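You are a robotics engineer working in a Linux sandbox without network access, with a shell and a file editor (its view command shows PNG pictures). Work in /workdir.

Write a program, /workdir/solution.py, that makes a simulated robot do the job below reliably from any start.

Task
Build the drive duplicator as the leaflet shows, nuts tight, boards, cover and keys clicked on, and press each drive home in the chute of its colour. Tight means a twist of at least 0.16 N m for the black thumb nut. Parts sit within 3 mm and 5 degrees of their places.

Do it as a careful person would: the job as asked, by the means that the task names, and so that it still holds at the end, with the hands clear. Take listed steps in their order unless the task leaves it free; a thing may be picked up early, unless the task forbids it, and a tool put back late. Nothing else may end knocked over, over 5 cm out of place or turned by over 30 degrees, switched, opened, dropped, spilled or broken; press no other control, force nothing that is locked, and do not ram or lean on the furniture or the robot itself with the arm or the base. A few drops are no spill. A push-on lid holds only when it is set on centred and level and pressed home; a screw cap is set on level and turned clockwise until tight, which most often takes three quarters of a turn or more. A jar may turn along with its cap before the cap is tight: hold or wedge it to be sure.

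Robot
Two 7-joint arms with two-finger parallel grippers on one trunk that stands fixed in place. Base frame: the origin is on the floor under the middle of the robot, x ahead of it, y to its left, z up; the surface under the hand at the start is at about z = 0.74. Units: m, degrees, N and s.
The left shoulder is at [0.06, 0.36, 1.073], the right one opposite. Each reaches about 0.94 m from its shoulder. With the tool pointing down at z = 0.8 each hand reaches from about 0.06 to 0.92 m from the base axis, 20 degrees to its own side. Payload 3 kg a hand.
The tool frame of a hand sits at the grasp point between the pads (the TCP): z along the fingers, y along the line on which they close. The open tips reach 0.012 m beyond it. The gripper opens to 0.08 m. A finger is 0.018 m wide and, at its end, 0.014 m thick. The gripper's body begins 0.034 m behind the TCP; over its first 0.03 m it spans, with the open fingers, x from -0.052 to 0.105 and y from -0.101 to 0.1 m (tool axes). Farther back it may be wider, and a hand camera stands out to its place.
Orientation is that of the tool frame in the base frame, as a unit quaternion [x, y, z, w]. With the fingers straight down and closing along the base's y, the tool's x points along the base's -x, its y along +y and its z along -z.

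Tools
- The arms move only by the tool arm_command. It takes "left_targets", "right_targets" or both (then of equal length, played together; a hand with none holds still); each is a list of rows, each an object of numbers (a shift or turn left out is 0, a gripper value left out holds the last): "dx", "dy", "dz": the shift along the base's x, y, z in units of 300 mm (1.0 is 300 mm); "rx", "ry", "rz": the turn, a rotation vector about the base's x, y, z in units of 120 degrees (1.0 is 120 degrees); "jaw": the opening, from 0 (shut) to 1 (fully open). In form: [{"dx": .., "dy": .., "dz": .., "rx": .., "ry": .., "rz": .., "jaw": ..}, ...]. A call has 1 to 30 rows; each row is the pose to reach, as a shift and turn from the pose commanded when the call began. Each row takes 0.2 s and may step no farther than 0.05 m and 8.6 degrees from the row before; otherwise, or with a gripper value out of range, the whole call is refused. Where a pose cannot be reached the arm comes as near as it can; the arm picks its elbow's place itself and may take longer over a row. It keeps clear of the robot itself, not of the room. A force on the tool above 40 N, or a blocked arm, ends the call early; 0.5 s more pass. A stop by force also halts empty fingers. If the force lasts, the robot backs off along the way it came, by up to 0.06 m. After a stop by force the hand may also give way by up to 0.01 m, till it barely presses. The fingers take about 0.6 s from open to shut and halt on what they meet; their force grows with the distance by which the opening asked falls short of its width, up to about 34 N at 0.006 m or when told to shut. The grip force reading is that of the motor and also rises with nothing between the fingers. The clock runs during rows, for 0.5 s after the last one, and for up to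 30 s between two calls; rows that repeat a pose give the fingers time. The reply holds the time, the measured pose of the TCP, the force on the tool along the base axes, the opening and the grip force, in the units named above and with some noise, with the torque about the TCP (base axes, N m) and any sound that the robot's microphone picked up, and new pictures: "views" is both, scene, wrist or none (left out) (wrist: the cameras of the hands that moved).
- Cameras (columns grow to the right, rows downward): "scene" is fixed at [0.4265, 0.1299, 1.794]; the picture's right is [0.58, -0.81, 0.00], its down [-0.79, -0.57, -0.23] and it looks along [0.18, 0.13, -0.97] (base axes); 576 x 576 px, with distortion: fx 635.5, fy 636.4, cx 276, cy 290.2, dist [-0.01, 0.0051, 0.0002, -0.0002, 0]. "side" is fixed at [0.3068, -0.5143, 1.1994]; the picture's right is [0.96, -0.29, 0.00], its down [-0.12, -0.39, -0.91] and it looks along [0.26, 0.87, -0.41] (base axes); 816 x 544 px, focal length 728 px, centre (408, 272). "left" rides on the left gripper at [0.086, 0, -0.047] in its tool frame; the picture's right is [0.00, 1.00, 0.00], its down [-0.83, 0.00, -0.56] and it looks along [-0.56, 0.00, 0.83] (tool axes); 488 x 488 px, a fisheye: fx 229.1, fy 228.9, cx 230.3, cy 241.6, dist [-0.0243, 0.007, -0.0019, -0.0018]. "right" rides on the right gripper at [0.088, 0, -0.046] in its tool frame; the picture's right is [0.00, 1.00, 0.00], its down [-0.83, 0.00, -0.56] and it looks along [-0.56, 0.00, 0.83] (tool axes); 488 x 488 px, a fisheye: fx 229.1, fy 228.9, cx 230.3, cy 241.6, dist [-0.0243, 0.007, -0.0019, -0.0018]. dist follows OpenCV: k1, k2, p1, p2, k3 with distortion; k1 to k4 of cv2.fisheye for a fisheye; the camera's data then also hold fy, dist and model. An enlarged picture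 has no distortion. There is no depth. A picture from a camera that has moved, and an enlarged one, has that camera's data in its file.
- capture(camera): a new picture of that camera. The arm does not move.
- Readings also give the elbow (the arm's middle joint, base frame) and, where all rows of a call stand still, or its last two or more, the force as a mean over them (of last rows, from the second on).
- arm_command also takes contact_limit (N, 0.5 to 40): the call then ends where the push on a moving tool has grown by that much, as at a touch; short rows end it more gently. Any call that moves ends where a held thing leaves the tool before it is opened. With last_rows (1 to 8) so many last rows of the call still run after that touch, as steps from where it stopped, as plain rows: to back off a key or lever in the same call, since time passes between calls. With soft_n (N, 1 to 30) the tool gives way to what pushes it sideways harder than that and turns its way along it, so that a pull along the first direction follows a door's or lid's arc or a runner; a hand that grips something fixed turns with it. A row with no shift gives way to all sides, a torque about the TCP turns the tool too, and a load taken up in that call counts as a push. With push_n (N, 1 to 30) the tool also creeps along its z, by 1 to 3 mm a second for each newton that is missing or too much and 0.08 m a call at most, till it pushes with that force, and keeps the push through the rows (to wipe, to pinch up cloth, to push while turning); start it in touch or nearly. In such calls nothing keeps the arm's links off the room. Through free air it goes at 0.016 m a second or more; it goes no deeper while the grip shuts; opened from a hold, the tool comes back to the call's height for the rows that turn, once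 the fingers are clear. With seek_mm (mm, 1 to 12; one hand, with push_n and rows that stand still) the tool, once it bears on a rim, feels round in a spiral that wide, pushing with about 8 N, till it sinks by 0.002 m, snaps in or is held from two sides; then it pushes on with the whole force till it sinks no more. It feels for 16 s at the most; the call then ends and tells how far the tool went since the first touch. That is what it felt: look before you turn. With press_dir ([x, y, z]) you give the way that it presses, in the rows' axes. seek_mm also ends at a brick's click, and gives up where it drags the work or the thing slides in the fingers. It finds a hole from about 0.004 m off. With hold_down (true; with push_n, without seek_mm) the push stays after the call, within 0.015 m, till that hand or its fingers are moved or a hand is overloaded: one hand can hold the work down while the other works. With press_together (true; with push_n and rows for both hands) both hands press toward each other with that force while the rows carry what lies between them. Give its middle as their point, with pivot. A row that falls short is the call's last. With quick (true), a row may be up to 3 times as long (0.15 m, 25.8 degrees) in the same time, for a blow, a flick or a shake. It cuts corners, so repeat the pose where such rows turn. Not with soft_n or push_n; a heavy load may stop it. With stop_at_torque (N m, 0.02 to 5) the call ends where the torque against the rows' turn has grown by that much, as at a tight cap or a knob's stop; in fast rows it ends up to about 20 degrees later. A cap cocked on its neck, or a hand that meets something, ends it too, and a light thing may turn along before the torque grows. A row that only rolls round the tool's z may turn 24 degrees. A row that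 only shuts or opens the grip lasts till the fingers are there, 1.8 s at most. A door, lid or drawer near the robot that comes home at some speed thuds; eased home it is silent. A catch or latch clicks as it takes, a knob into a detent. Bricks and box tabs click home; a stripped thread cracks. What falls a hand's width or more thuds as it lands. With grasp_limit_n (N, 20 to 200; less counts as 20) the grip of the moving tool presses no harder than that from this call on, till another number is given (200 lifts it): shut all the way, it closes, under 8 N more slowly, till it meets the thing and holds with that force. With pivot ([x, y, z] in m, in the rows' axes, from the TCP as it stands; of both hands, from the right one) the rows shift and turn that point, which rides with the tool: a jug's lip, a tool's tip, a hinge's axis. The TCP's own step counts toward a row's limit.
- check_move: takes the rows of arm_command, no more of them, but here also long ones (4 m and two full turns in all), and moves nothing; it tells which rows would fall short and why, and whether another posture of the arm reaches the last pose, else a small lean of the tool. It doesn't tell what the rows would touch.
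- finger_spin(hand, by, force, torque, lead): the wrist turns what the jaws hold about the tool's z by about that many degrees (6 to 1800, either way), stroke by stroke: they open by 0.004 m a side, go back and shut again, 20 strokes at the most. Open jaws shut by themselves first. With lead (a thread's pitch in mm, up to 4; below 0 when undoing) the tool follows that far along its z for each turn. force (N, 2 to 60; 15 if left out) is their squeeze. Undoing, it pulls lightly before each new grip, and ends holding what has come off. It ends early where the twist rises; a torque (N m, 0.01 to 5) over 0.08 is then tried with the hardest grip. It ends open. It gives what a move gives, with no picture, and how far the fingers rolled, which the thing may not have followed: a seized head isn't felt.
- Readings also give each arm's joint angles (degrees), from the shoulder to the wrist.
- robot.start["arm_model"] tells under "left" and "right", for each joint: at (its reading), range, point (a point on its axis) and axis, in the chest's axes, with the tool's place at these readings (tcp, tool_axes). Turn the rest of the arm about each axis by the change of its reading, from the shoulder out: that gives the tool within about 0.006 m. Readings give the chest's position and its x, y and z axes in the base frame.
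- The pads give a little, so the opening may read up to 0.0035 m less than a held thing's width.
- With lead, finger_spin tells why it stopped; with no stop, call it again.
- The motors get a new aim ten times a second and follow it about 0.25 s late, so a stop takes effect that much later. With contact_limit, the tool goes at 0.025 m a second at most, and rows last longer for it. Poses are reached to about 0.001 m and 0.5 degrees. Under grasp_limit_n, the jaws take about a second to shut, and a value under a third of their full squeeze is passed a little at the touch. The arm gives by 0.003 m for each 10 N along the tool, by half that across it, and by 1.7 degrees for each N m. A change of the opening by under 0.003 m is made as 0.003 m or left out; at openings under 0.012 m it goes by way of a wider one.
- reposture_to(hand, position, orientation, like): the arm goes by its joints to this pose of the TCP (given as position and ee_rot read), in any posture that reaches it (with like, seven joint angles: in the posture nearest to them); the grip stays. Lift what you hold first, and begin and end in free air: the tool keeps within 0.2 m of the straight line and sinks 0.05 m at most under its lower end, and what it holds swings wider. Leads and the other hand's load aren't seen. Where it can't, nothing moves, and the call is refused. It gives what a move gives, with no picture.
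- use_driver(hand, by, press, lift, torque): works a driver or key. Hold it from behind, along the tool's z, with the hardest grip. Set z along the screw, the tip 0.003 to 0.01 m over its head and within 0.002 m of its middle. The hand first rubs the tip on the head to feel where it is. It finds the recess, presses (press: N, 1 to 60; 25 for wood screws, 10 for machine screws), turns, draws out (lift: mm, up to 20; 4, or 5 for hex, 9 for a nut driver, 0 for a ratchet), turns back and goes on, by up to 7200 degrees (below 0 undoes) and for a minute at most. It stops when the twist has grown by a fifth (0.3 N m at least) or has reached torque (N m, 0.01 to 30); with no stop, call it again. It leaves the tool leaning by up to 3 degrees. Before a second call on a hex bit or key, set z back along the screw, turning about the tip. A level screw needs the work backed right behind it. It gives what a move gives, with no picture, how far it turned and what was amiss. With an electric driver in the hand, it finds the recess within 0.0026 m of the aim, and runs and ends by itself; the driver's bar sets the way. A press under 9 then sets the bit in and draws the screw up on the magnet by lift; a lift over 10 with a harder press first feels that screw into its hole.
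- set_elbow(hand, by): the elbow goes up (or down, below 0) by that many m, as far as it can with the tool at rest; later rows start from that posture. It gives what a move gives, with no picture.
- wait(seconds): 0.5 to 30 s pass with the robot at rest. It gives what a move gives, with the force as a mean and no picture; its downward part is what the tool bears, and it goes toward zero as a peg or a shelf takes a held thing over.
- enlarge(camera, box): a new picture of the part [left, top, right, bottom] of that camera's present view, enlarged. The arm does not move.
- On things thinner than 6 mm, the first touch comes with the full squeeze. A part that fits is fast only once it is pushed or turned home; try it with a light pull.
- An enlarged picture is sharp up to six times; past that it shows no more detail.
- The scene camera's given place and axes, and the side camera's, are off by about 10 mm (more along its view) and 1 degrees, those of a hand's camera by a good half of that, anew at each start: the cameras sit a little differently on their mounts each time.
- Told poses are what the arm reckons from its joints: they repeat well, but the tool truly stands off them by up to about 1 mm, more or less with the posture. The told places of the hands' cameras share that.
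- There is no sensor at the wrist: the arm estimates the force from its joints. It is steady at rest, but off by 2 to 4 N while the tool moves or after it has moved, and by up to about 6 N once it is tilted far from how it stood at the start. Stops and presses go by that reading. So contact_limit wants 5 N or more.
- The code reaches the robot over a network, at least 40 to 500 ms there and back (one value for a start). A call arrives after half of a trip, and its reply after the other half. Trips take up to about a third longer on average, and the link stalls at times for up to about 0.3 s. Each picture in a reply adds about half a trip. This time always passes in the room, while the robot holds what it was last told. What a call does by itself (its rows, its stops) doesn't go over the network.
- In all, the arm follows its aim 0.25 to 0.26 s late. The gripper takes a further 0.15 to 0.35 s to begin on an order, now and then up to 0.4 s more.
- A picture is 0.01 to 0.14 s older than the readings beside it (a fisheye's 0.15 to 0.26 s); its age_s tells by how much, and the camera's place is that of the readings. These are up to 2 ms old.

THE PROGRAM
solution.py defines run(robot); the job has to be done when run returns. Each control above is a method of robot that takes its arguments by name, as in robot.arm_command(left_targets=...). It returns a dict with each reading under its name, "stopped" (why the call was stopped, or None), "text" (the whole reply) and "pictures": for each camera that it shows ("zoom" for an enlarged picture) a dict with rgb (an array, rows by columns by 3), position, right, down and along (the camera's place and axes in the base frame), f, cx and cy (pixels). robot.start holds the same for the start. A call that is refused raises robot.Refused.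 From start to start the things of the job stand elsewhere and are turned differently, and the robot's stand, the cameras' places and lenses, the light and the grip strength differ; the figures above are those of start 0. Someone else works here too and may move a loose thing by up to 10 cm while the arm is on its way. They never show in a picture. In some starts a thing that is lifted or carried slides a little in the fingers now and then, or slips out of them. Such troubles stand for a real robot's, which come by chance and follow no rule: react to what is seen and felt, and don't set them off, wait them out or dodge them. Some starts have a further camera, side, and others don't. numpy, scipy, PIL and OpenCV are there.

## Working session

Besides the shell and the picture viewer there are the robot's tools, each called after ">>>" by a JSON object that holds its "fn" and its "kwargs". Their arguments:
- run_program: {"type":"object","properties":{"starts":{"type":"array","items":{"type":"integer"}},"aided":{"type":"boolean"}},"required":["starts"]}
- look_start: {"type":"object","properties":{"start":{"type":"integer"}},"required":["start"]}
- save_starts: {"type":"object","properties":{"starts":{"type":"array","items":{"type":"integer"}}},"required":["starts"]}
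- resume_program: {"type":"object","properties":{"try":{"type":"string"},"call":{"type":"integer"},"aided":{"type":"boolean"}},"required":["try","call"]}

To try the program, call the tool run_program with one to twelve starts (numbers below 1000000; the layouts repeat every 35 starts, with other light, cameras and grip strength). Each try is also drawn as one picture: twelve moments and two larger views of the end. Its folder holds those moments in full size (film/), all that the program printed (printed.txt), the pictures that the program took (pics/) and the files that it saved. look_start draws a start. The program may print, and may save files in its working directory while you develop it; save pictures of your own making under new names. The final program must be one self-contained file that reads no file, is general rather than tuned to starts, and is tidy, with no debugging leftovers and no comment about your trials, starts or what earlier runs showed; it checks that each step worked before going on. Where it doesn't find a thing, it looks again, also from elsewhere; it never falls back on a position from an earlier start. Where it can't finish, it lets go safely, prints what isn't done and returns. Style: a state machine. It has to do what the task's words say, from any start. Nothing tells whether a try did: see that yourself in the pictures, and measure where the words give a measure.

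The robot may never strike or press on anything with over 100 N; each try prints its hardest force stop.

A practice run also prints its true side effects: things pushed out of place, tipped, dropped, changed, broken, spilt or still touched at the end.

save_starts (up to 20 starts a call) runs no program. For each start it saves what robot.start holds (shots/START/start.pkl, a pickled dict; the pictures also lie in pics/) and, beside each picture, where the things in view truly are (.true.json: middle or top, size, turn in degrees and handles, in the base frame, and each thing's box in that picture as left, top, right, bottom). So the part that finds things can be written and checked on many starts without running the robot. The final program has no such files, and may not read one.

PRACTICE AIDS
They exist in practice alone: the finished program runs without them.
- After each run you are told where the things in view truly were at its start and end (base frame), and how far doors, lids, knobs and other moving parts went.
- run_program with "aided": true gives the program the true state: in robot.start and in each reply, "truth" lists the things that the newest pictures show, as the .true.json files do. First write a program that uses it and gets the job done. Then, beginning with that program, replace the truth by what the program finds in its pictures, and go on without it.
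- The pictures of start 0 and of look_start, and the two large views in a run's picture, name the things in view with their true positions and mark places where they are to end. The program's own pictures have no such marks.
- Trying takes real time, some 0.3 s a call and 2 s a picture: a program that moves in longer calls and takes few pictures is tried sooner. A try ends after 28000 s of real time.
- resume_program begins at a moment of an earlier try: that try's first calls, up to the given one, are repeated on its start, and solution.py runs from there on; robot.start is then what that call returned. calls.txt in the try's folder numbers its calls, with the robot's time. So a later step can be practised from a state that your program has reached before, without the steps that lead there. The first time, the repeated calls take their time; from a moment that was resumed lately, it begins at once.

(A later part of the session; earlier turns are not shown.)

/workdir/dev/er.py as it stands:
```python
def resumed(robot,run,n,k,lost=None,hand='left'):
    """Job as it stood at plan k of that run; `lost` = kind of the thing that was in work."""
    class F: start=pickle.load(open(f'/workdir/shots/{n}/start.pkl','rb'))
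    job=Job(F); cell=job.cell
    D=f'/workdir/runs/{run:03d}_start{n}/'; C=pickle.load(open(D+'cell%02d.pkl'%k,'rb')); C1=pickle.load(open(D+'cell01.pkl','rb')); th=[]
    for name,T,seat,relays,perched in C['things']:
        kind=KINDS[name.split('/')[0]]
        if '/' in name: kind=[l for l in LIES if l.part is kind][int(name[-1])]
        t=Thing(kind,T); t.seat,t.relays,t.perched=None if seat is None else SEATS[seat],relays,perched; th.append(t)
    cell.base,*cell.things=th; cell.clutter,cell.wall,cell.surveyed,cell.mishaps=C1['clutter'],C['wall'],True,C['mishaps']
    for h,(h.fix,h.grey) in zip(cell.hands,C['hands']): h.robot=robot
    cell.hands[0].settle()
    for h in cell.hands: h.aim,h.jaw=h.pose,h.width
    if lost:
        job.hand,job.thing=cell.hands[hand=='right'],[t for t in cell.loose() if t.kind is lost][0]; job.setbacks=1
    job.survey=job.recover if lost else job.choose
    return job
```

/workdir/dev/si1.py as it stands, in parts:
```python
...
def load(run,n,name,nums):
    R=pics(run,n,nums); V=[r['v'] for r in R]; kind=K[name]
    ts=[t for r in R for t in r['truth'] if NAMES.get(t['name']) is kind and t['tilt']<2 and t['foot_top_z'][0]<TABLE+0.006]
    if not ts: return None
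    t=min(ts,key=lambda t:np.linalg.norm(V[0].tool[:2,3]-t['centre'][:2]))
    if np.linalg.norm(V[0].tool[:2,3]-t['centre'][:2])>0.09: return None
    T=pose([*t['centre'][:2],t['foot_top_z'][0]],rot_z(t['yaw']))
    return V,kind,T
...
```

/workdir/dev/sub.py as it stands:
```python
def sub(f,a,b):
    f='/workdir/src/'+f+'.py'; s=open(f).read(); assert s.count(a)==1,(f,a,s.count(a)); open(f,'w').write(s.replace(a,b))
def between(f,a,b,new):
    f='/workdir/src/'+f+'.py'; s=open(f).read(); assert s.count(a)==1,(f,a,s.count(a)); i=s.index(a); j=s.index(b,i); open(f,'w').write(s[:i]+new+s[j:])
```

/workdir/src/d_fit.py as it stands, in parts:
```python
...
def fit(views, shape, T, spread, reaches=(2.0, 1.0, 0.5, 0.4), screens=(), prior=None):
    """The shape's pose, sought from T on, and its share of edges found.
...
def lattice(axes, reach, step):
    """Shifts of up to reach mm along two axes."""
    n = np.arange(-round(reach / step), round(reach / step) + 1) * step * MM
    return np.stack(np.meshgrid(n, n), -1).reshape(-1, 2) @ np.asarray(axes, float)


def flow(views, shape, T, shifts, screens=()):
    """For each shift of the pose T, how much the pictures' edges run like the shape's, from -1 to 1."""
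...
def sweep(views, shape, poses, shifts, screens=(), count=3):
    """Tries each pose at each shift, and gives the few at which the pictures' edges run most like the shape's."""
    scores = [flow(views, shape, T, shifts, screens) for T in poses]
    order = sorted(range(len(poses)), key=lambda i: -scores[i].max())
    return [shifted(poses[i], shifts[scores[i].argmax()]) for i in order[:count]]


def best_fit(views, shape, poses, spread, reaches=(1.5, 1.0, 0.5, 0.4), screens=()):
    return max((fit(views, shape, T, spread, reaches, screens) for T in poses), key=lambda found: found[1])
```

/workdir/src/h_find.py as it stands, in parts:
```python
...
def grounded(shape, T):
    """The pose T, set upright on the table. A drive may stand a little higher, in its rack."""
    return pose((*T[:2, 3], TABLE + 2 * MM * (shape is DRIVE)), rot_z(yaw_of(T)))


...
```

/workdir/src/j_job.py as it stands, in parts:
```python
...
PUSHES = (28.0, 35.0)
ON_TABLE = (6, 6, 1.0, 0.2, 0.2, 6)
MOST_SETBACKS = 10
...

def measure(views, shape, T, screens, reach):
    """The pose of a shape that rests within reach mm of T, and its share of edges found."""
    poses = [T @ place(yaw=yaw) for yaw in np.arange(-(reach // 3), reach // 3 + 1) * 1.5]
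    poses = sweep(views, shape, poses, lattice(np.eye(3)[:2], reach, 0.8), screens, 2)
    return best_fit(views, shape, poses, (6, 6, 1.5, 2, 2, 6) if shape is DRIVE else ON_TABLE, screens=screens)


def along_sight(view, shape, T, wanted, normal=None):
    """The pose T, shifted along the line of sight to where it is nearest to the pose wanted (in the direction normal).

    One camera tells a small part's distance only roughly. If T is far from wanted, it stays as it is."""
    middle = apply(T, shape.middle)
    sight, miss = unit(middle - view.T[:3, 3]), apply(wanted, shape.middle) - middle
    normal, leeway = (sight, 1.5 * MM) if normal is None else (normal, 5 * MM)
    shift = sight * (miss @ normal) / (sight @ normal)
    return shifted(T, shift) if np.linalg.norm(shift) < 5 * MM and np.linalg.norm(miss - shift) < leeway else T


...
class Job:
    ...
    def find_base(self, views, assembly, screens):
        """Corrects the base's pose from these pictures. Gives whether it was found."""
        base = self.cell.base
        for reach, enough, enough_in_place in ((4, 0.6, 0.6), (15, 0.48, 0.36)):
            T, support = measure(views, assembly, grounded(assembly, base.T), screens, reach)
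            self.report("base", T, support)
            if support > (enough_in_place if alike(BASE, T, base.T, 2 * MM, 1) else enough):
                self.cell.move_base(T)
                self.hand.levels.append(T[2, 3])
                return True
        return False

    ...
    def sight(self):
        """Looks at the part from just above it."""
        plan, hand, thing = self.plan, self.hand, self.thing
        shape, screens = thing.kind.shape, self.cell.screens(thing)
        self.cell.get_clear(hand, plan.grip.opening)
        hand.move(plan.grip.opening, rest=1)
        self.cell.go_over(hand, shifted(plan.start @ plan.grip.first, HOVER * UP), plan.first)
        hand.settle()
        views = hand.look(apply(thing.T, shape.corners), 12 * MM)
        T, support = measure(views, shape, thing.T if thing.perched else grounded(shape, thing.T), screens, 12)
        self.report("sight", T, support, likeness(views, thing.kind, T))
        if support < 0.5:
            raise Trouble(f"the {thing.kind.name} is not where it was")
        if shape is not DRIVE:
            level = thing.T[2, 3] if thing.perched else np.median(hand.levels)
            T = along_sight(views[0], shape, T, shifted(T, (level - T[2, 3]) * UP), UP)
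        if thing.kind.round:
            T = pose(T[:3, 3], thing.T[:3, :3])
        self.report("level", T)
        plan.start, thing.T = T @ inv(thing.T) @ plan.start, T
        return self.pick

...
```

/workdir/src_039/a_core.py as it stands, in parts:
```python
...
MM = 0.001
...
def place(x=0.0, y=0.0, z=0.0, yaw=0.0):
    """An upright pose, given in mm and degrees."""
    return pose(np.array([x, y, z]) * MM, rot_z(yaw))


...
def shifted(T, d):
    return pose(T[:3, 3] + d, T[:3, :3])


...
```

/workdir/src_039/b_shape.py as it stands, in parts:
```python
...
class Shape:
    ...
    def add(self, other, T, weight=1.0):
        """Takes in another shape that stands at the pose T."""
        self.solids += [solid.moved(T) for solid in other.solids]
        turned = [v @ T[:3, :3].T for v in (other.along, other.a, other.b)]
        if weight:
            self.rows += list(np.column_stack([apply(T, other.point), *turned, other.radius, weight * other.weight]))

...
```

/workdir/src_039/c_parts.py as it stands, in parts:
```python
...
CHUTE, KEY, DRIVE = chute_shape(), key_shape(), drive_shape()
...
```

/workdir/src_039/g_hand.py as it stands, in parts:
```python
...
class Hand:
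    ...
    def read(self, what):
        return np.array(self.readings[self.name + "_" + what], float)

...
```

```bash
cd /workdir; cat > /tmp/e.py <<'E'
exec(open('/workdir/dev/sub.py').read())
between('j_job','def measure(views','def along_sight(','''def measure_base(views, assembly, T, screens, reach):
    """The pose of the assembly, which rests within reach mm of T, and its share of edges found."""
    poses = [T @ place(yaw=yaw) for yaw in np.arange(-(reach // 3), reach // 3 + 1) * 1.5]
    poses = sweep(views, assembly, poses, lattice(np.eye(3)[:2], reach, 0.8), screens, 2)
    return best_fit(views, assembly, poses, ON_TABLE, screens=screens)


def measure_part(views, shape, T, screens):
    """The pose of a part that rests near T, and its share of edges found.

    A shadow or a neighbouring line may match best at first sight, so several places get a fit."""
    shifts = lattice(np.eye(3)[:2], 12, 0.8)
    poses = [T] + sweep(views, shape, [T @ place(yaw=yaw) for yaw in np.arange(-6, 7, 1.5)], shifts, screens, 2)
    scores = flow(views, shape, T, shifts, screens)
    for _ in range(4):
        poses.append(shifted(T, shifts[scores.argmax()]))
        scores[np.linalg.norm(shifts - shifts[scores.argmax()], axis=1) < 2.5 * MM] = -1
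    return best_fit(views, shape, poses, IN_RACK if shape is DRIVE else ON_TABLE, (2, 1.5, 1, 0.5, 0.4), screens)


''')
sub('j_job','ON_TABLE = (6, 6, 1.0, 0.2, 0.2, 6)','ON_TABLE, IN_RACK = (6, 6, 1.0, 0.2, 0.2, 6), (6, 6, 1.5, 2, 2, 6)')
sub('j_job','measure(views, assembly, grounded','measure_base(views, assembly, grounded')
sub('j_job','measure(views, shape, thing.T if thing.perched else grounded(shape, thing.T), screens, 12)','measure_part(views, shape, thing.T if thing.perched else grounded(shape, thing.T), screens)')
E
python3 /tmp/e.py; grep -n "measure(" src/*.py dev/hooks.py dev/er.py; awk 'length>120{print FILENAME": "FNR}' src/*.py; sed -n 1,104p dev/hooks.py | cut -c1-260
```

```text
import pickle, time, os
NAMES={'duplicator base':BASE,'orange drive chute':ORANGE_CHUTE,'teal drive chute':TEAL_CHUTE,'clamp bar':CLAMP,'connector board':CONNECTOR,'target drive':ORANGE_DRIVE,'source drive':TEAL_DRIVE,'black thumb nut':NUT,'switch board':SWITCH,'display module':DISPL
def things_of(tr): return [Thing(NAMES[t['name']],pose([*t['centre'][:2],t['foot_top_z'][0]],rot_z(t['yaw']))) for t in tr if t['name'] in NAMES]
class DEV:
    n=0; calls=0; tag='x'; truth={}; log=open('log.txt','w'); t0=time.time(); seen=[]; keep=True; survey=True; all={}
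def note(*a):
    print(*[np.round(x,2) if isinstance(x,np.ndarray) else ('%.2f'%x if isinstance(x,float) else x) for x in a],file=DEV.log,flush=True)
def extra(r):
    return ' | '.join(l for l in r['text'].split('\n') if l.strip() and not l.startswith(('left_','right_','chest','clock','left joints','right joints','stops so','hardest','stopped in')))
_call=Hand.call
def call(self,control,**a):
    try: r=_call(self,control,**a)
    except Trouble as e:
        note('   REFUSED',control,str(e)[:200]); raise
    DEV.calls+=1
    if 'truth' in r:
        DEV.seen=r['truth']; DEV.all.update({(t['name'],round(t['centre'][0]*20),round(t['centre'][1]*20)):t for t in DEV.seen})
    if control not in('enlarge','capture','wait') and (DEV.tag!='tighten' or extra(r) and 'torque' not in extra(r) or r['stopped'] and 'torque' not in r['stopped']):
        o={k:v for k,v in a.items() if k not in('hand','position','orientation','like') and 'targets' not in k}
        note('   #%d %.1f %s %s'%(DEV.calls,r['clock'],self.name[0],control[:4]),o or '',np.round(self.pose[:3,3]*1000,1),'F',np.round(self.read('ft_force'),1),'w%.1f'%(self.width*1000),'g%.0f'%self.read('gripper_force'),extra(r)[:400],*(['STOP:',r['stopped'][
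    return r
Hand.call=call
_view=Hand.view
def view(self,picture):
    v=_view(self,picture); v.n=DEV.n
    if DEV.keep and (DEV.tag!='survey' or DEV.survey):
        pic=dict(picture); pic['rgb']=cv2.imencode('.webp',np.ascontiguousarray(pic['rgb']),[cv2.IMWRITE_WEBP_QUALITY,101 if DEV.keep=='exact' else 97])[1]
        pickle.dump(dict(tag=DEV.tag,cam=self.name,pic=pic,fix=self.fix,tool=v.tool,w=self.width,truth=DEV.seen,screens=[(s is PALM,T,g) for s,T,g in v.screens]),open('p%03d_%s.pkl'%(DEV.n,DEV.tag),'wb'))
    DEV.n+=1
    return v
Hand.view=view

def true_pose(kind,T):
    c=[t for t in DEV.seen if NAMES.get(t['name']) is kind.part]
    if not c: return None
    m=apply(T,kind.shape.middle); t=min(c,key=lambda t:np.linalg.norm(np.subtract(t['centre'],m)))
    d=(np.r_[t['centre'][:2],t['foot_top_z'][0]]-np.r_[m[:2],T[2,3]])/MM
    y=0. if kind.round else min((wrap(t['yaw']-yaw_of(T)+u) for u in kind.turns),key=abs)
    return 'true-est %s y%.1f foot%.1f'%(np.round(d,1),y,(t['foot_top_z'][0]-TABLE)/MM)
def report(self,what,T,*a):
    note(' ',what,*a,true_pose(self.plan.thing.kind,T) or '',*(['base',true_pose(BASE,self.cell.base.T)] if what=='align' else []))
Job.report=report
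def _wrap(name):
    f=getattr(Job,name)
    def g(self,*a):
        DEV.tag=name
        if name=='sight':
            p=self.plan; note('==',form(p.thing.kind),'->',self.seat.name if self.seat else 'spot',p.hand.name,'cost',float(p.cost),'w',p.grip.width*1e3,'at',(p.grip.T[:3,3]/MM).round(0),'z',p.grip.T[:3,2],'askew',round(angle_between(p.grip.T,p.grip.first)),'c
        try: return f(self,*a)
        except Trouble as e:
            note('!! TROUBLE in',name,':',e); raise
        except Exception as e:
            import traceback; note('!! EXCEPTION in',name,':',repr(e),traceback.format_exc()); raise
    g.__name__=name
    setattr(Job,name,g)
for _n in ('survey','choose','sight','pick','carry','set_down','align','insert','tighten','inspect','press','recover','put_aside','let_go','seat_part','take_off','review','finish','resurvey'):
    if hasattr(Job,_n): _wrap(_n)

import hashlib
KINDS={k.name:k for k in NAMES.values()}
def cache_file(st):
    return '/workdir/dev/cache/%s.pkl'%hashlib.md5(repr(np.round(np.r_[st['left_position'],st['right_position'],st['pictures']['scene']['position']],3).tolist()).encode()).hexdigest()[:10]
def cached_survey():
    _survey=Cell.survey
    def survey(self):
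        st=self.hands[0].robot.start
        f=cache_file(st)
        if not os.path.exists(f):
            _survey(self)
            pickle.dump(dict(things=[(t.kind.name,t.T) for t in [self.base]+self.things],clutter=self.clutter,wall=self.wall,hands=[(h.fix,h.grey) for h in self.hands]),open(f,'wb'))
            return
        C=pickle.load(open(f,'rb')); self.base,*self.things=[Thing(KINDS[n],T) for n,T in C['things']]
        self.clutter,self.wall,self.surveyed=C['clutter'],C['wall'],True
        for h,(h.fix,h.grey) in zip(self.hands,C['hands']): pass
        self.surveyed=False; self.note_scene(); self.surveyed=True
    Cell.survey=survey
def in_base(kind,T):
    b=[t for t in DEV.seen if 'base' in t['name']]; c=[t for t in DEV.seen if NAMES.get(t['name']) is kind.part]
    if not b or not c: return ''
    t=min(c,key=lambda t:np.linalg.norm(np.subtract(t['centre'],T[:3,3]))); B=pose([*b[0]['centre'][:2],TABLE],rot_z(b[0]['yaw']))
    return 'inB %s y%.1f'%(np.round(apply(inv(B),[*t['centre'][:2],t['foot_top_z'][0]])/MM,1),wrap(t['yaw']-b[0]['yaw']))
def report(self,what,T,*a):
    k=self.thing.kind
    if what=='base': self.support=a[0]; return
    note(' ',what,*a,true_pose(k,T) or '',*(['base',true_pose(BASE,self.cell.base.T)] if what in('align','spin') else [in_base(k,T)] if what!='sight' else []))
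Job.report=report

def spin(self,tight,end):
    if len(tight)==29: note('  spin early stops',[i for i,t in enumerate(tight) if t])
    if len(tight)>29:
        DEV.seen=self.hand.call("enlarge",camera=self.hand.name,box=[130,200,330,400]).get("truth",[])
        note('  spin',len(tight),tight[-1],[t["yaw"] for t in DEV.seen if ("nut" in t["name"] or "clamp" in t["name"]) and np.linalg.norm(np.subtract(t["centre"],end[:3,3]))<0.03])
Job.spin=spin
_recover=Job.recover
def recover(self):
    k=self.thing.kind.part if self.thing else None; DEV.all={}
    try: return _recover(self)
    finally:
        note('!! after recover:',[(t['name'],[round(c*1000) for c in t['centre']],t['yaw'],t['tilt']) for t in DEV.all.values() if NAMES.get(t['name']) is k or t['tilt']>3],'missing',[m.name for m in self.cell.missing()] if self.cell.base else '')
recover.__name__='recover'; Job.recover=recover

def form(k): return k.name+('/O' if k is OVERTURNED_NUT else '' if k not in LIES else '/L%d'%[l for l in LIES if l.part is k.part].index(k))
_examine=Cell.examine
```

```bash
cd /workdir; grep -h "^!! TROUBLE" runs/0[23]*/log.txt | cut -c1-90 | sed 's/[0-9]\+ N.*//' | sort | uniq -c | sort -rn | head -40; cat /tmp/trav.txt | tail -n +8
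```

```text
     33 !! TROUBLE in set_down : the thumb nut had fallen over
     32 !! TROUBLE in choose : no way was found to fit the teal drive
     25 !! TROUBLE in choose : no way was found to fit the right clamp bar
     16 !! TROUBLE in choose : no way was found to fit the display
     13 !! TROUBLE in choose : no way was found to fit the right thumb nut
     13 !! TROUBLE in carry : the left arm stopped on its way: stopped (left hand): the held thing
     11 !! TROUBLE in pick : the fingers met something on their way down to the cover
     11 !! TROUBLE in choose : no way was found to fit the orange drive
     11 !! TROUBLE in choose : no way was found to fit the cover
     10 !! TROUBLE in choose : no way was found to fit the teal chute
      9 !! TROUBLE in set_down : the clamp bar had fallen over
      9 !! TROUBLE in align : the base is not where it was
      8 !! TROUBLE in recover : reposture_to was refused: it found no way there; nothing moved
      8 !! TROUBLE in choose : no way was found to fit the left thumb nut
      8 !! TROUBLE in align : the clamp bar has slipped out of the fingers
      7 !! TROUBLE in sight : the thumb nut is not where it was
      7 !! TROUBLE in sight : the clamp bar is not where it was
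      7 !! TROUBLE in set_down : the white key had fallen over
      7 !! TROUBLE in insert : the teal drive did not go into its place
      6 !! TROUBLE in sight : the teal drive is not where it was
      6 !! TROUBLE in sight : the connector board is not where it was
      6 !! TROUBLE in set_down : the display had fallen over
      6 !! TROUBLE in pick : the fingers met something on their way down to the clamp bar
      6 !! TROUBLE in pick : the fingers did not get hold of the clamp bar
      6 !! TROUBLE in insert : the cover did not go into its place
      6 !! TROUBLE in carry : DROPPED clamp bar
      5 !! TROUBLE in tighten : the right thumb nut did not come tight
      5 !! TROUBLE in sight : the white key is not where it was
      5 !! TROUBLE in pick : the fingers met something on their way down to the thumb nut
      4 !! TROUBLE in sight : the orange chute is not where it was
      4 !! TROUBLE in pick : the fingers met something on their way down to the switch board
      4 !! TROUBLE in pick : the connector board did not come up
      4 !! TROUBLE in insert : the left thumb nut did not go into its place
      4 !! TROUBLE in insert : the left clamp bar did not go into its place
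      4 !! TROUBLE in align : the white key has slipped out of the fingers
      4 !! TROUBLE in align : the thumb nut has slipped out of the fingers
      4 !! TROUBLE in align : the red key has slipped out of the fingers
      3 !! TROUBLE in survey : the right camera did not make out the base
      3 !! TROUBLE in set_down : the red key had fallen over
      3 !! TROUBLE in pick : the fingers met something on their way down to the connector board
10 ~teal_drive:43 | swings 90 things 15 (with display) wall 6 creeps [] cpu 12
```

```bash
cd /workdir; cat > /tmp/a.py <<'E'
import glob,pickle,numpy as np,re,os
for D in sorted(glob.glob('runs/0[23]*_start*')):
    F=sorted(glob.glob(D+'/p[0-9]*.pkl'))
    if len(F)<100 or int(D[5:8]) in (36,37,38): continue
    first={}; msgs=[]; picked=set()
    sel=[f for f in F if f.endswith('sight.pkl')]
    for f in F[:80:6]+sel:
        try: r=pickle.load(open(f,'rb'))
        except Exception: continue
        for t in r.get('truth') or []:
            nm=t['name']; c=np.array(t['centre'])
            if nm in('clamp bar','connector board','black thumb nut'): continue
            if nm not in first: first[nm]=c
            d=np.linalg.norm((c-first[nm])[:2])
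            if nm not in picked and d>0.012:
                picked.add(nm)
                if d<0.105 and abs(c[2]-first[nm][2])<0.002: msgs.append((nm,os.path.basename(f)[:4],round(d*1e3)))
    if msgs: print(D,msgs)
E
python3 /tmp/a.py
```

```text
runs/021_start5 [('source drive', 'p184', 27)]
runs/021_start8 [('teal drive chute', 'p200', 53)]
runs/022_start11 [('switch board', 'p218', 100)]
runs/023_start20 [('target drive', 'p196', 13)]
runs/024_start13 [('red key cap', 'p024', 54), ('switch board', 'p078', 71)]
runs/024_start6 [('switch board', 'p066', 53)]
runs/028_start28 [('white key cap', 'p277', 56)]
runs/035_start47 [('source drive', 'p352', 16)]
runs/035_start51 [('orange drive chute', 'p132', 38)]
runs/039_start75 [('source drive', 'p211', 26)]
```

```bash
cd /workdir; cat > /tmp/a.py <<'E'
import glob,pickle,numpy as np,re,os
for D in ('runs/039_start75','runs/035_start47','runs/023_start20'):
    last={}; print(D)
    for f in sorted(glob.glob(D+'/p[0-9]*.pkl')):
        r=pickle.load(open(f,'rb'))
        for t in r.get('truth') or []:
            nm=t['name']
            if 'drive' not in nm or 'chute' in nm: continue
            c=np.array(t['centre'])
            if nm not in last or (np.linalg.norm(c-last[nm][0])>0.002 and c[2]<0.82): print('  ',nm,os.path.basename(f),c,t['yaw'],t['tilt'],'last seen',last.get(nm,(0,0))[1])
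            last[nm]=(c,os.path.basename(f))
E
python3 /tmp/a.py
```

```text
runs/039_start75
   target drive p000_survey.pkl [ 0.706 -0.034  0.817] -89.0 0 last seen 0
   source drive p000_survey.pkl [ 0.758 -0.033  0.817] -89.0 0 last seen 0
   target drive p181_sight.pkl [ 0.395 -0.199  0.813] -45.0 0 last seen p180_set_down.pkl
   source drive p209_inspect.pkl [ 0.749 -0.057  0.817] -84.0 0 last seen p208_align.pkl
runs/035_start47
   target drive p000_survey.pkl [ 0.818 -0.116  0.817] -88.0 0 last seen 0
   source drive p000_survey.pkl [ 0.87  -0.114  0.817] -88.0 0 last seen 0
   source drive p332_recover.pkl [ 0.885 -0.118  0.817] -91.0 0 last seen p331_sight.pkl
   source drive p415_sight.pkl [ 0.376 -0.13   0.813] 42.0 0 last seen p414_set_down.pkl
runs/023_start20
   target drive p000_survey.pkl [ 0.76  -0.024  0.817] -88.0 0 last seen 0
   source drive p000_survey.pkl [ 0.812 -0.022  0.817] -88.0 0 last seen 0
   target drive p194_inspect.pkl [ 0.754 -0.036  0.817] -82.0 0 last seen p193_align.pkl
   source drive p194_inspect.pkl [ 0.806 -0.027  0.817] -82.0 0 last seen p193_align.pkl
   target drive p202_sight.pkl [ 0.387 -0.079  0.813] 135.0 0 last seen p201_set_down.pkl
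   source drive p206_sight.pkl [ 0.391 -0.282  0.813] 1.0 0 last seen p205_set_down.pkl
```

```bash
cd /workdir; grep -n "^== " runs/039_start75/log.txt | cut -c1-150 | sed -n 7,14p; awk '/pic 20[0-9] /{f=1} f{print; n++} n>42{exit}' runs/039_start75/log.txt | cut -c1-215; echo; grep -n -A14 "pic 330 " runs/035_start47/log.txt | cut -c1-215
```

```text
191:== clamp bar -> spot left cost 10.05 w 64.00 at [-2.  0. 20.] z [ 0.21  0.   -0.98] askew 0 call 380 pic 181 t 642
213:== clamp bar -> right clamp bar right cost 2.03 w 64.00 at [ 0.  0. 19.] z [ 0.  0. -1.] askew 0 call 401 pic 183 t 671
239:== thumb nut -> left thumb nut left cost 0.30 w 23.50 at [ 0.  0. 14.] z [ 0.  0. -1.] askew 0 call 431 pic 190 t 713
282:== thumb nut -> spot left cost 7.75 w 23.50 at [-2.  0. 15.] z [ 0.14  0.   -0.99] askew 0 call 599 pic 200 t 1034
302:== thumb nut -> right thumb nut right cost 0.31 w 23.50 at [ 0.  0. 14.] z [ 0.  0. -1.] askew 0 call 618 pic 202 t 1051
339:== switch board -> switch board left cost 3.93 w 52.60 at [26. -2. 28.] z [ 0.    0.21 -0.98] askew 0 call 780 pic 211 t 1414
374:== display -> display left cost 1.57 w 18.00 at [ 2.  0. 21.] z [-0.21  0.   -0.98] askew 0 call 831 pic 231 t 1475
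401:== cover -> cover left cost 7.93 w 39.00 at [-68.   0.  16.] z [ 0.5  -0.   -0.87] askew 0 call 865 pic 242 t 1517
== thumb nut -> spot left cost 7.75 w 23.50 at [-2.  0. 15.] z [ 0.14  0.   -0.99] askew 0 call 599 pic 200 t 1034
   #600 790.7 l repo  [619.5  55.4 832.9] F [-0.8  0.4  1.9] w28.7 g0 
   #601 792.0 l repo  [ 574.5 -127.4  830.1] F [-0.1  0.1  1.4] w28.7 g0 
   #602 792.9 l repo  [ 575.3 -126.3  811. ] F [0.  1.5 2.5] w28.7 g0 
   #603 794.4 l arm_  [ 574.8 -126.5  810.8] F [0.4 1.9 1.8] w33.6 g0 
  sight 0.96 0.86 true-est [ 0.5  1.  -0.8] y0.0 foot0.0
  level true-est [ 0.5  1.3 -0.4] y0.0 foot0.0 inB [276.8 -68.8   0. ] y-144.0
   #605 795.6 l arm_  [ 574.8 -126.5  810.8] F [0.3 1.8 1.6] w33.6 g0 
   #606 799.0 l arm_ {'contact_limit': 7.0} [ 574.3 -127.1  755.3] F [-0.9  0.9  2.6] w33.6 g0 
   #607 800.5 l arm_  [ 574.3 -127.1  755.5] F [-0.9  0.9  2.7] w22.7 g35 
   #608 801.5 l arm_  [ 574.2 -125.9  809.1] F [ 1.6 -1.2  1.3] w22.7 g35 
   #609 802.5 l repo  [ 573.1 -125.2  831.1] F [-1.2  0.1  0.8] w22.7 g35 
   #610 805.2 l repo  [496.6 120.7 830.8] F [ 1.7 -0.1 -0.4] w22.7 g35 
   #611 806.3 l repo  [496.6 120.5 774.8] F [ 0.1 -0.1  1.9] w22.7 g35 
  down [-0.18  0.15 -0.23  0.05  0.28 -0.04] true-est [ 0.9  0.5 -0.3] y0.0 foot20.0 inB [  27.5 -142.5   20. ] y156.0
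   #614 808.6 l arm_  [497.7 121.4 775.2] F [-0.3  0.4  1.4] w22.7 g35 
   #615 810.8 l arm_ {'contact_limit': 7.0} [498.5 121.2 755.2] F [-1.5  0.3  0.6] w22.7 g35  STOP: stopped in row 6 (left hand): the force on the tool changed by as much as was asked; the c
   #616 812.0 l arm_  [498.5 121.1 755.2] F [-1.5  0.3  0.7] w33.9 g0 
   #617 812.9 l arm_  [498.7 122.3 758.7] F [-1.1 -0.6 -0.3] w33.9 g0 
   #618 814.0 l arm_  [498.3 122.3 813.9] F [ 0.8  0.2 -0.3] w33.9 g0 
== thumb nut -> right thumb nut right cost 0.31 w 23.50 at [ 0.  0. 14.] z [ 0.  0. -1.] askew 0 call 618 pic 202 t 1051
   #619 817.5 l repo  [ 373.8  252.  1016.9] F [-0.3 -1.4  1.8] w33.9 g0 
   #620 819.5 l repo  [ 250.2  380.2 1220.1] F [-0.9 -0.5  1.7] w33.9 g0 
   #621 822.0 r repo  [ 332.  -278.4 1055.8] F [ 0.2 -1.7 -0.1] w67.5 g0 
   #622 824.9 r repo  [413.2 -80.2 932.4] F [ 2.4 -0.3 -1.5] w67.5 g0 
   #623 826.9 r repo  [494.9 120.2 809. ] F [-0.8 -2.4 -0.1] w67.5 g0 
   #624 828.5 r arm_  [494.8 120.2 808.7] F [-0.8 -1.9 -0.5] w33.6 g0 
  sight 0.86 0.87 true-est [-1.7  0.4 -1.4] y0.0 foot0.0
  level true-est [-1.8  0.1 -1. ] y0.0 foot0.0 inB [  26.5 -141.5    0. ] y156.0
   #626 829.7 r arm_  [498.4 121.5 809.1] F [-0.6 -0.9 -0.1] w33.6 g0 
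   #627 833.2 r arm_ {'contact_limit': 7.0} [498.5 121.5 755.1] F [-0.8 -0.4 -0.9] w33.6 g0 
   #628 835.0 r arm_  [498.4 121.4 755.2] F [-0.8 -0.4 -0.8] w23.1 g35 
   #629 836.1 r arm_  [498.5 120.9 808.9] F [-0.8 -0.7 -2. ] w23.1 g35 
   #630 837.4 r repo  [498.6 120.9 870.3] F [-1.4 -0.3 -0.6] w23.1 g35 
   #631 839.0 r repo  [665.6  60.6 870.2] F [ 0.9  1.1 -1. ] w23.1 g35 
   #632 840.0 r repo  [667.1  61.2 813.3] F [-0.4 -0.8 -1.2] w23.1 g35 
  align 0.92 0.86 [-0.03  0.11  0.05  0.27  0.49 -0.01] true-est [-1.2 -0.1 -1.1] y0.0 foot58.0 base true-est [-1.6  1.  -1.4] y-0.3 foot0.0
   #637 843.4 r arm_  [667.1  62.3 813. ] F [-0.2 -0.1 -1.2] w23.1 g35 
   #638 844.8 r arm_ {'contact_limit': 7.0} [667.3  62.2 799.2] F [-1.  -1.3  0.9] w23.1 g35 
  align 0.93 0.86 [-0.03  0.15  0.04  0.22  0.51 -0.01] true-est [-0.9  0.9 -1.7] y0.0 foot44.0 base true-est [-1.6  1.9 -1.4] y-0.2 foot0.0
   #643 848.1 r arm_  [668.2  62.  799.3] F [-0.6 -1.6  0.1] w23.1 g35 
   #644 849.0 r arm_ {'contact_limit': 7.0} [668.1  62.  799.3] F [-0.6 -1.7  0.1] w23.1 g35 
   #645 849.8 r arm_  [668.1  62.  799.3] F [-0.6 -1.7  0.1] w23.1 g35 

589:== teal drive -> teal drive right cost 20.75 w 26.00 at [  3.  -0. 140.] z [-0.26  0.   -0.97] askew 10 call 1130 pic 330 t 1865
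590-   #1131 1425.5 l repo  [ 449.4  200.  1103.6] F [ 1.5 -1.8  0.8] w40.0 g0 
591-   #1132 1427.4 l repo  [ 249.8  380.1 1219.9] F [ 0.3 -0.4 -0.2] w40.0 g0 
592-   #1133 1429.2 r repo  [ 456.2 -359.2 1099.4] F [-0.5 -1.8 -0.2] w30.0 g0 
593-   #1134 1431.1 r repo  [ 662.2 -238.  1018.7] F [-2.1 -0.7  0.6] w30.0 g0 
594-   #1135 1434.1 r repo  [ 867.6 -117.1  939.2] F [-0.3 -1.8 -0.4] w30.0 g0 
595-   #1136 1435.5 r arm_  [ 867.6 -117.2  939. ] F [-0.3 -1.5 -0.1] w40.2 g0 
596-  sight 0.60 0.93 true-est [ 0.1 -7.1  2.3] y0.8 foot4.0
597-  level true-est [ 0.1 -7.1  2.3] y0.8 foot4.0 inB [ 218. -128.    4.] y-88.0
598-   #1139 1436.8 r arm_  [ 868.8 -111.7  939.1] F [-1.6 -0.8 -0.3] w40.2 g0 
599-   #1140 1440.3 r arm_ {'contact_limit': 7.0} [ 868.9 -111.8  879.9] F [-0.9 -0.4 -1. ] w40.2 g0 
600-   #1141 1441.7 r arm_  [ 867.2 -112.   880.4] F [-2.6 -1.8 -0.6] w28.9 g36 
601-   #1142 1442.9 r arm_  [ 869.4 -111.8  936.5] F [-1.1 -2.5  0.9] w0.0 g27  STOP: stopped in row 2 (right hand): the held thing left the tool; the commanded pose is now the
602-!! TROUBLE in pick : the teal drive did not come up
603-   #1145 1446.0 r arm_  [ 869.  -111.9  990.9] F [-0.3 -1.  -0.4] w0.0 g27 
```

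```bash
cd /workdir; pgrep -af trav.py; cat /tmp/trav.txt | cut -c1-260; wc -l src/*.py
```

```text
2 ~cover:15 teal_drive:25 | swings 93 things 15 (with yellow key) wall 8 creeps [] cpu 12
3 ~clamp_bar:11 ~display:10 ~cover:15 | swings 108 things 14 (with teal chute) wall 9 creeps [] cpu 19
4 ~orange_drive:1 cover:9 ~teal_drive:15 | swings 126 things 13 (with white key) wall 16 creeps [] cpu 18
5 ~orange_drive:0 ~clamp_bar:10 ~thumb_nut:8 | swings 116 things 14 (with yellow key) wall 19 creeps [] cpu 17
7 ~switch_board:37 | swings 98 things 15 (with display) wall 6 creeps [] cpu 15
8 ~clamp_bar:11 teal_drive:24 | swings 84 things 15 (with red key) wall 8 creeps [] cpu 12
9 ~switch_board:11 | swings 104 things 13 (with display) wall 20 creeps [] cpu 13
10 ~teal_drive:43 | swings 90 things 15 (with display) wall 6 creeps [] cpu 12
11 ~cover:15 | swings 86 things 14 (with red key) wall 8 creeps [] cpu 11
12 teal_drive:21 | swings 115 things 12 (to connector board) wall 13 creeps [] cpu 18
   169 src/a_core.py
   161 src/b_shape.py
   347 src/c_parts.py
   182 src/d_fit.py
    78 src/e_arm.py
   230 src/f_plan.py
   175 src/g_hand.py
   335 src/h_find.py
   443 src/i_cell.py
   412 src/j_job.py
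  2532 total
```

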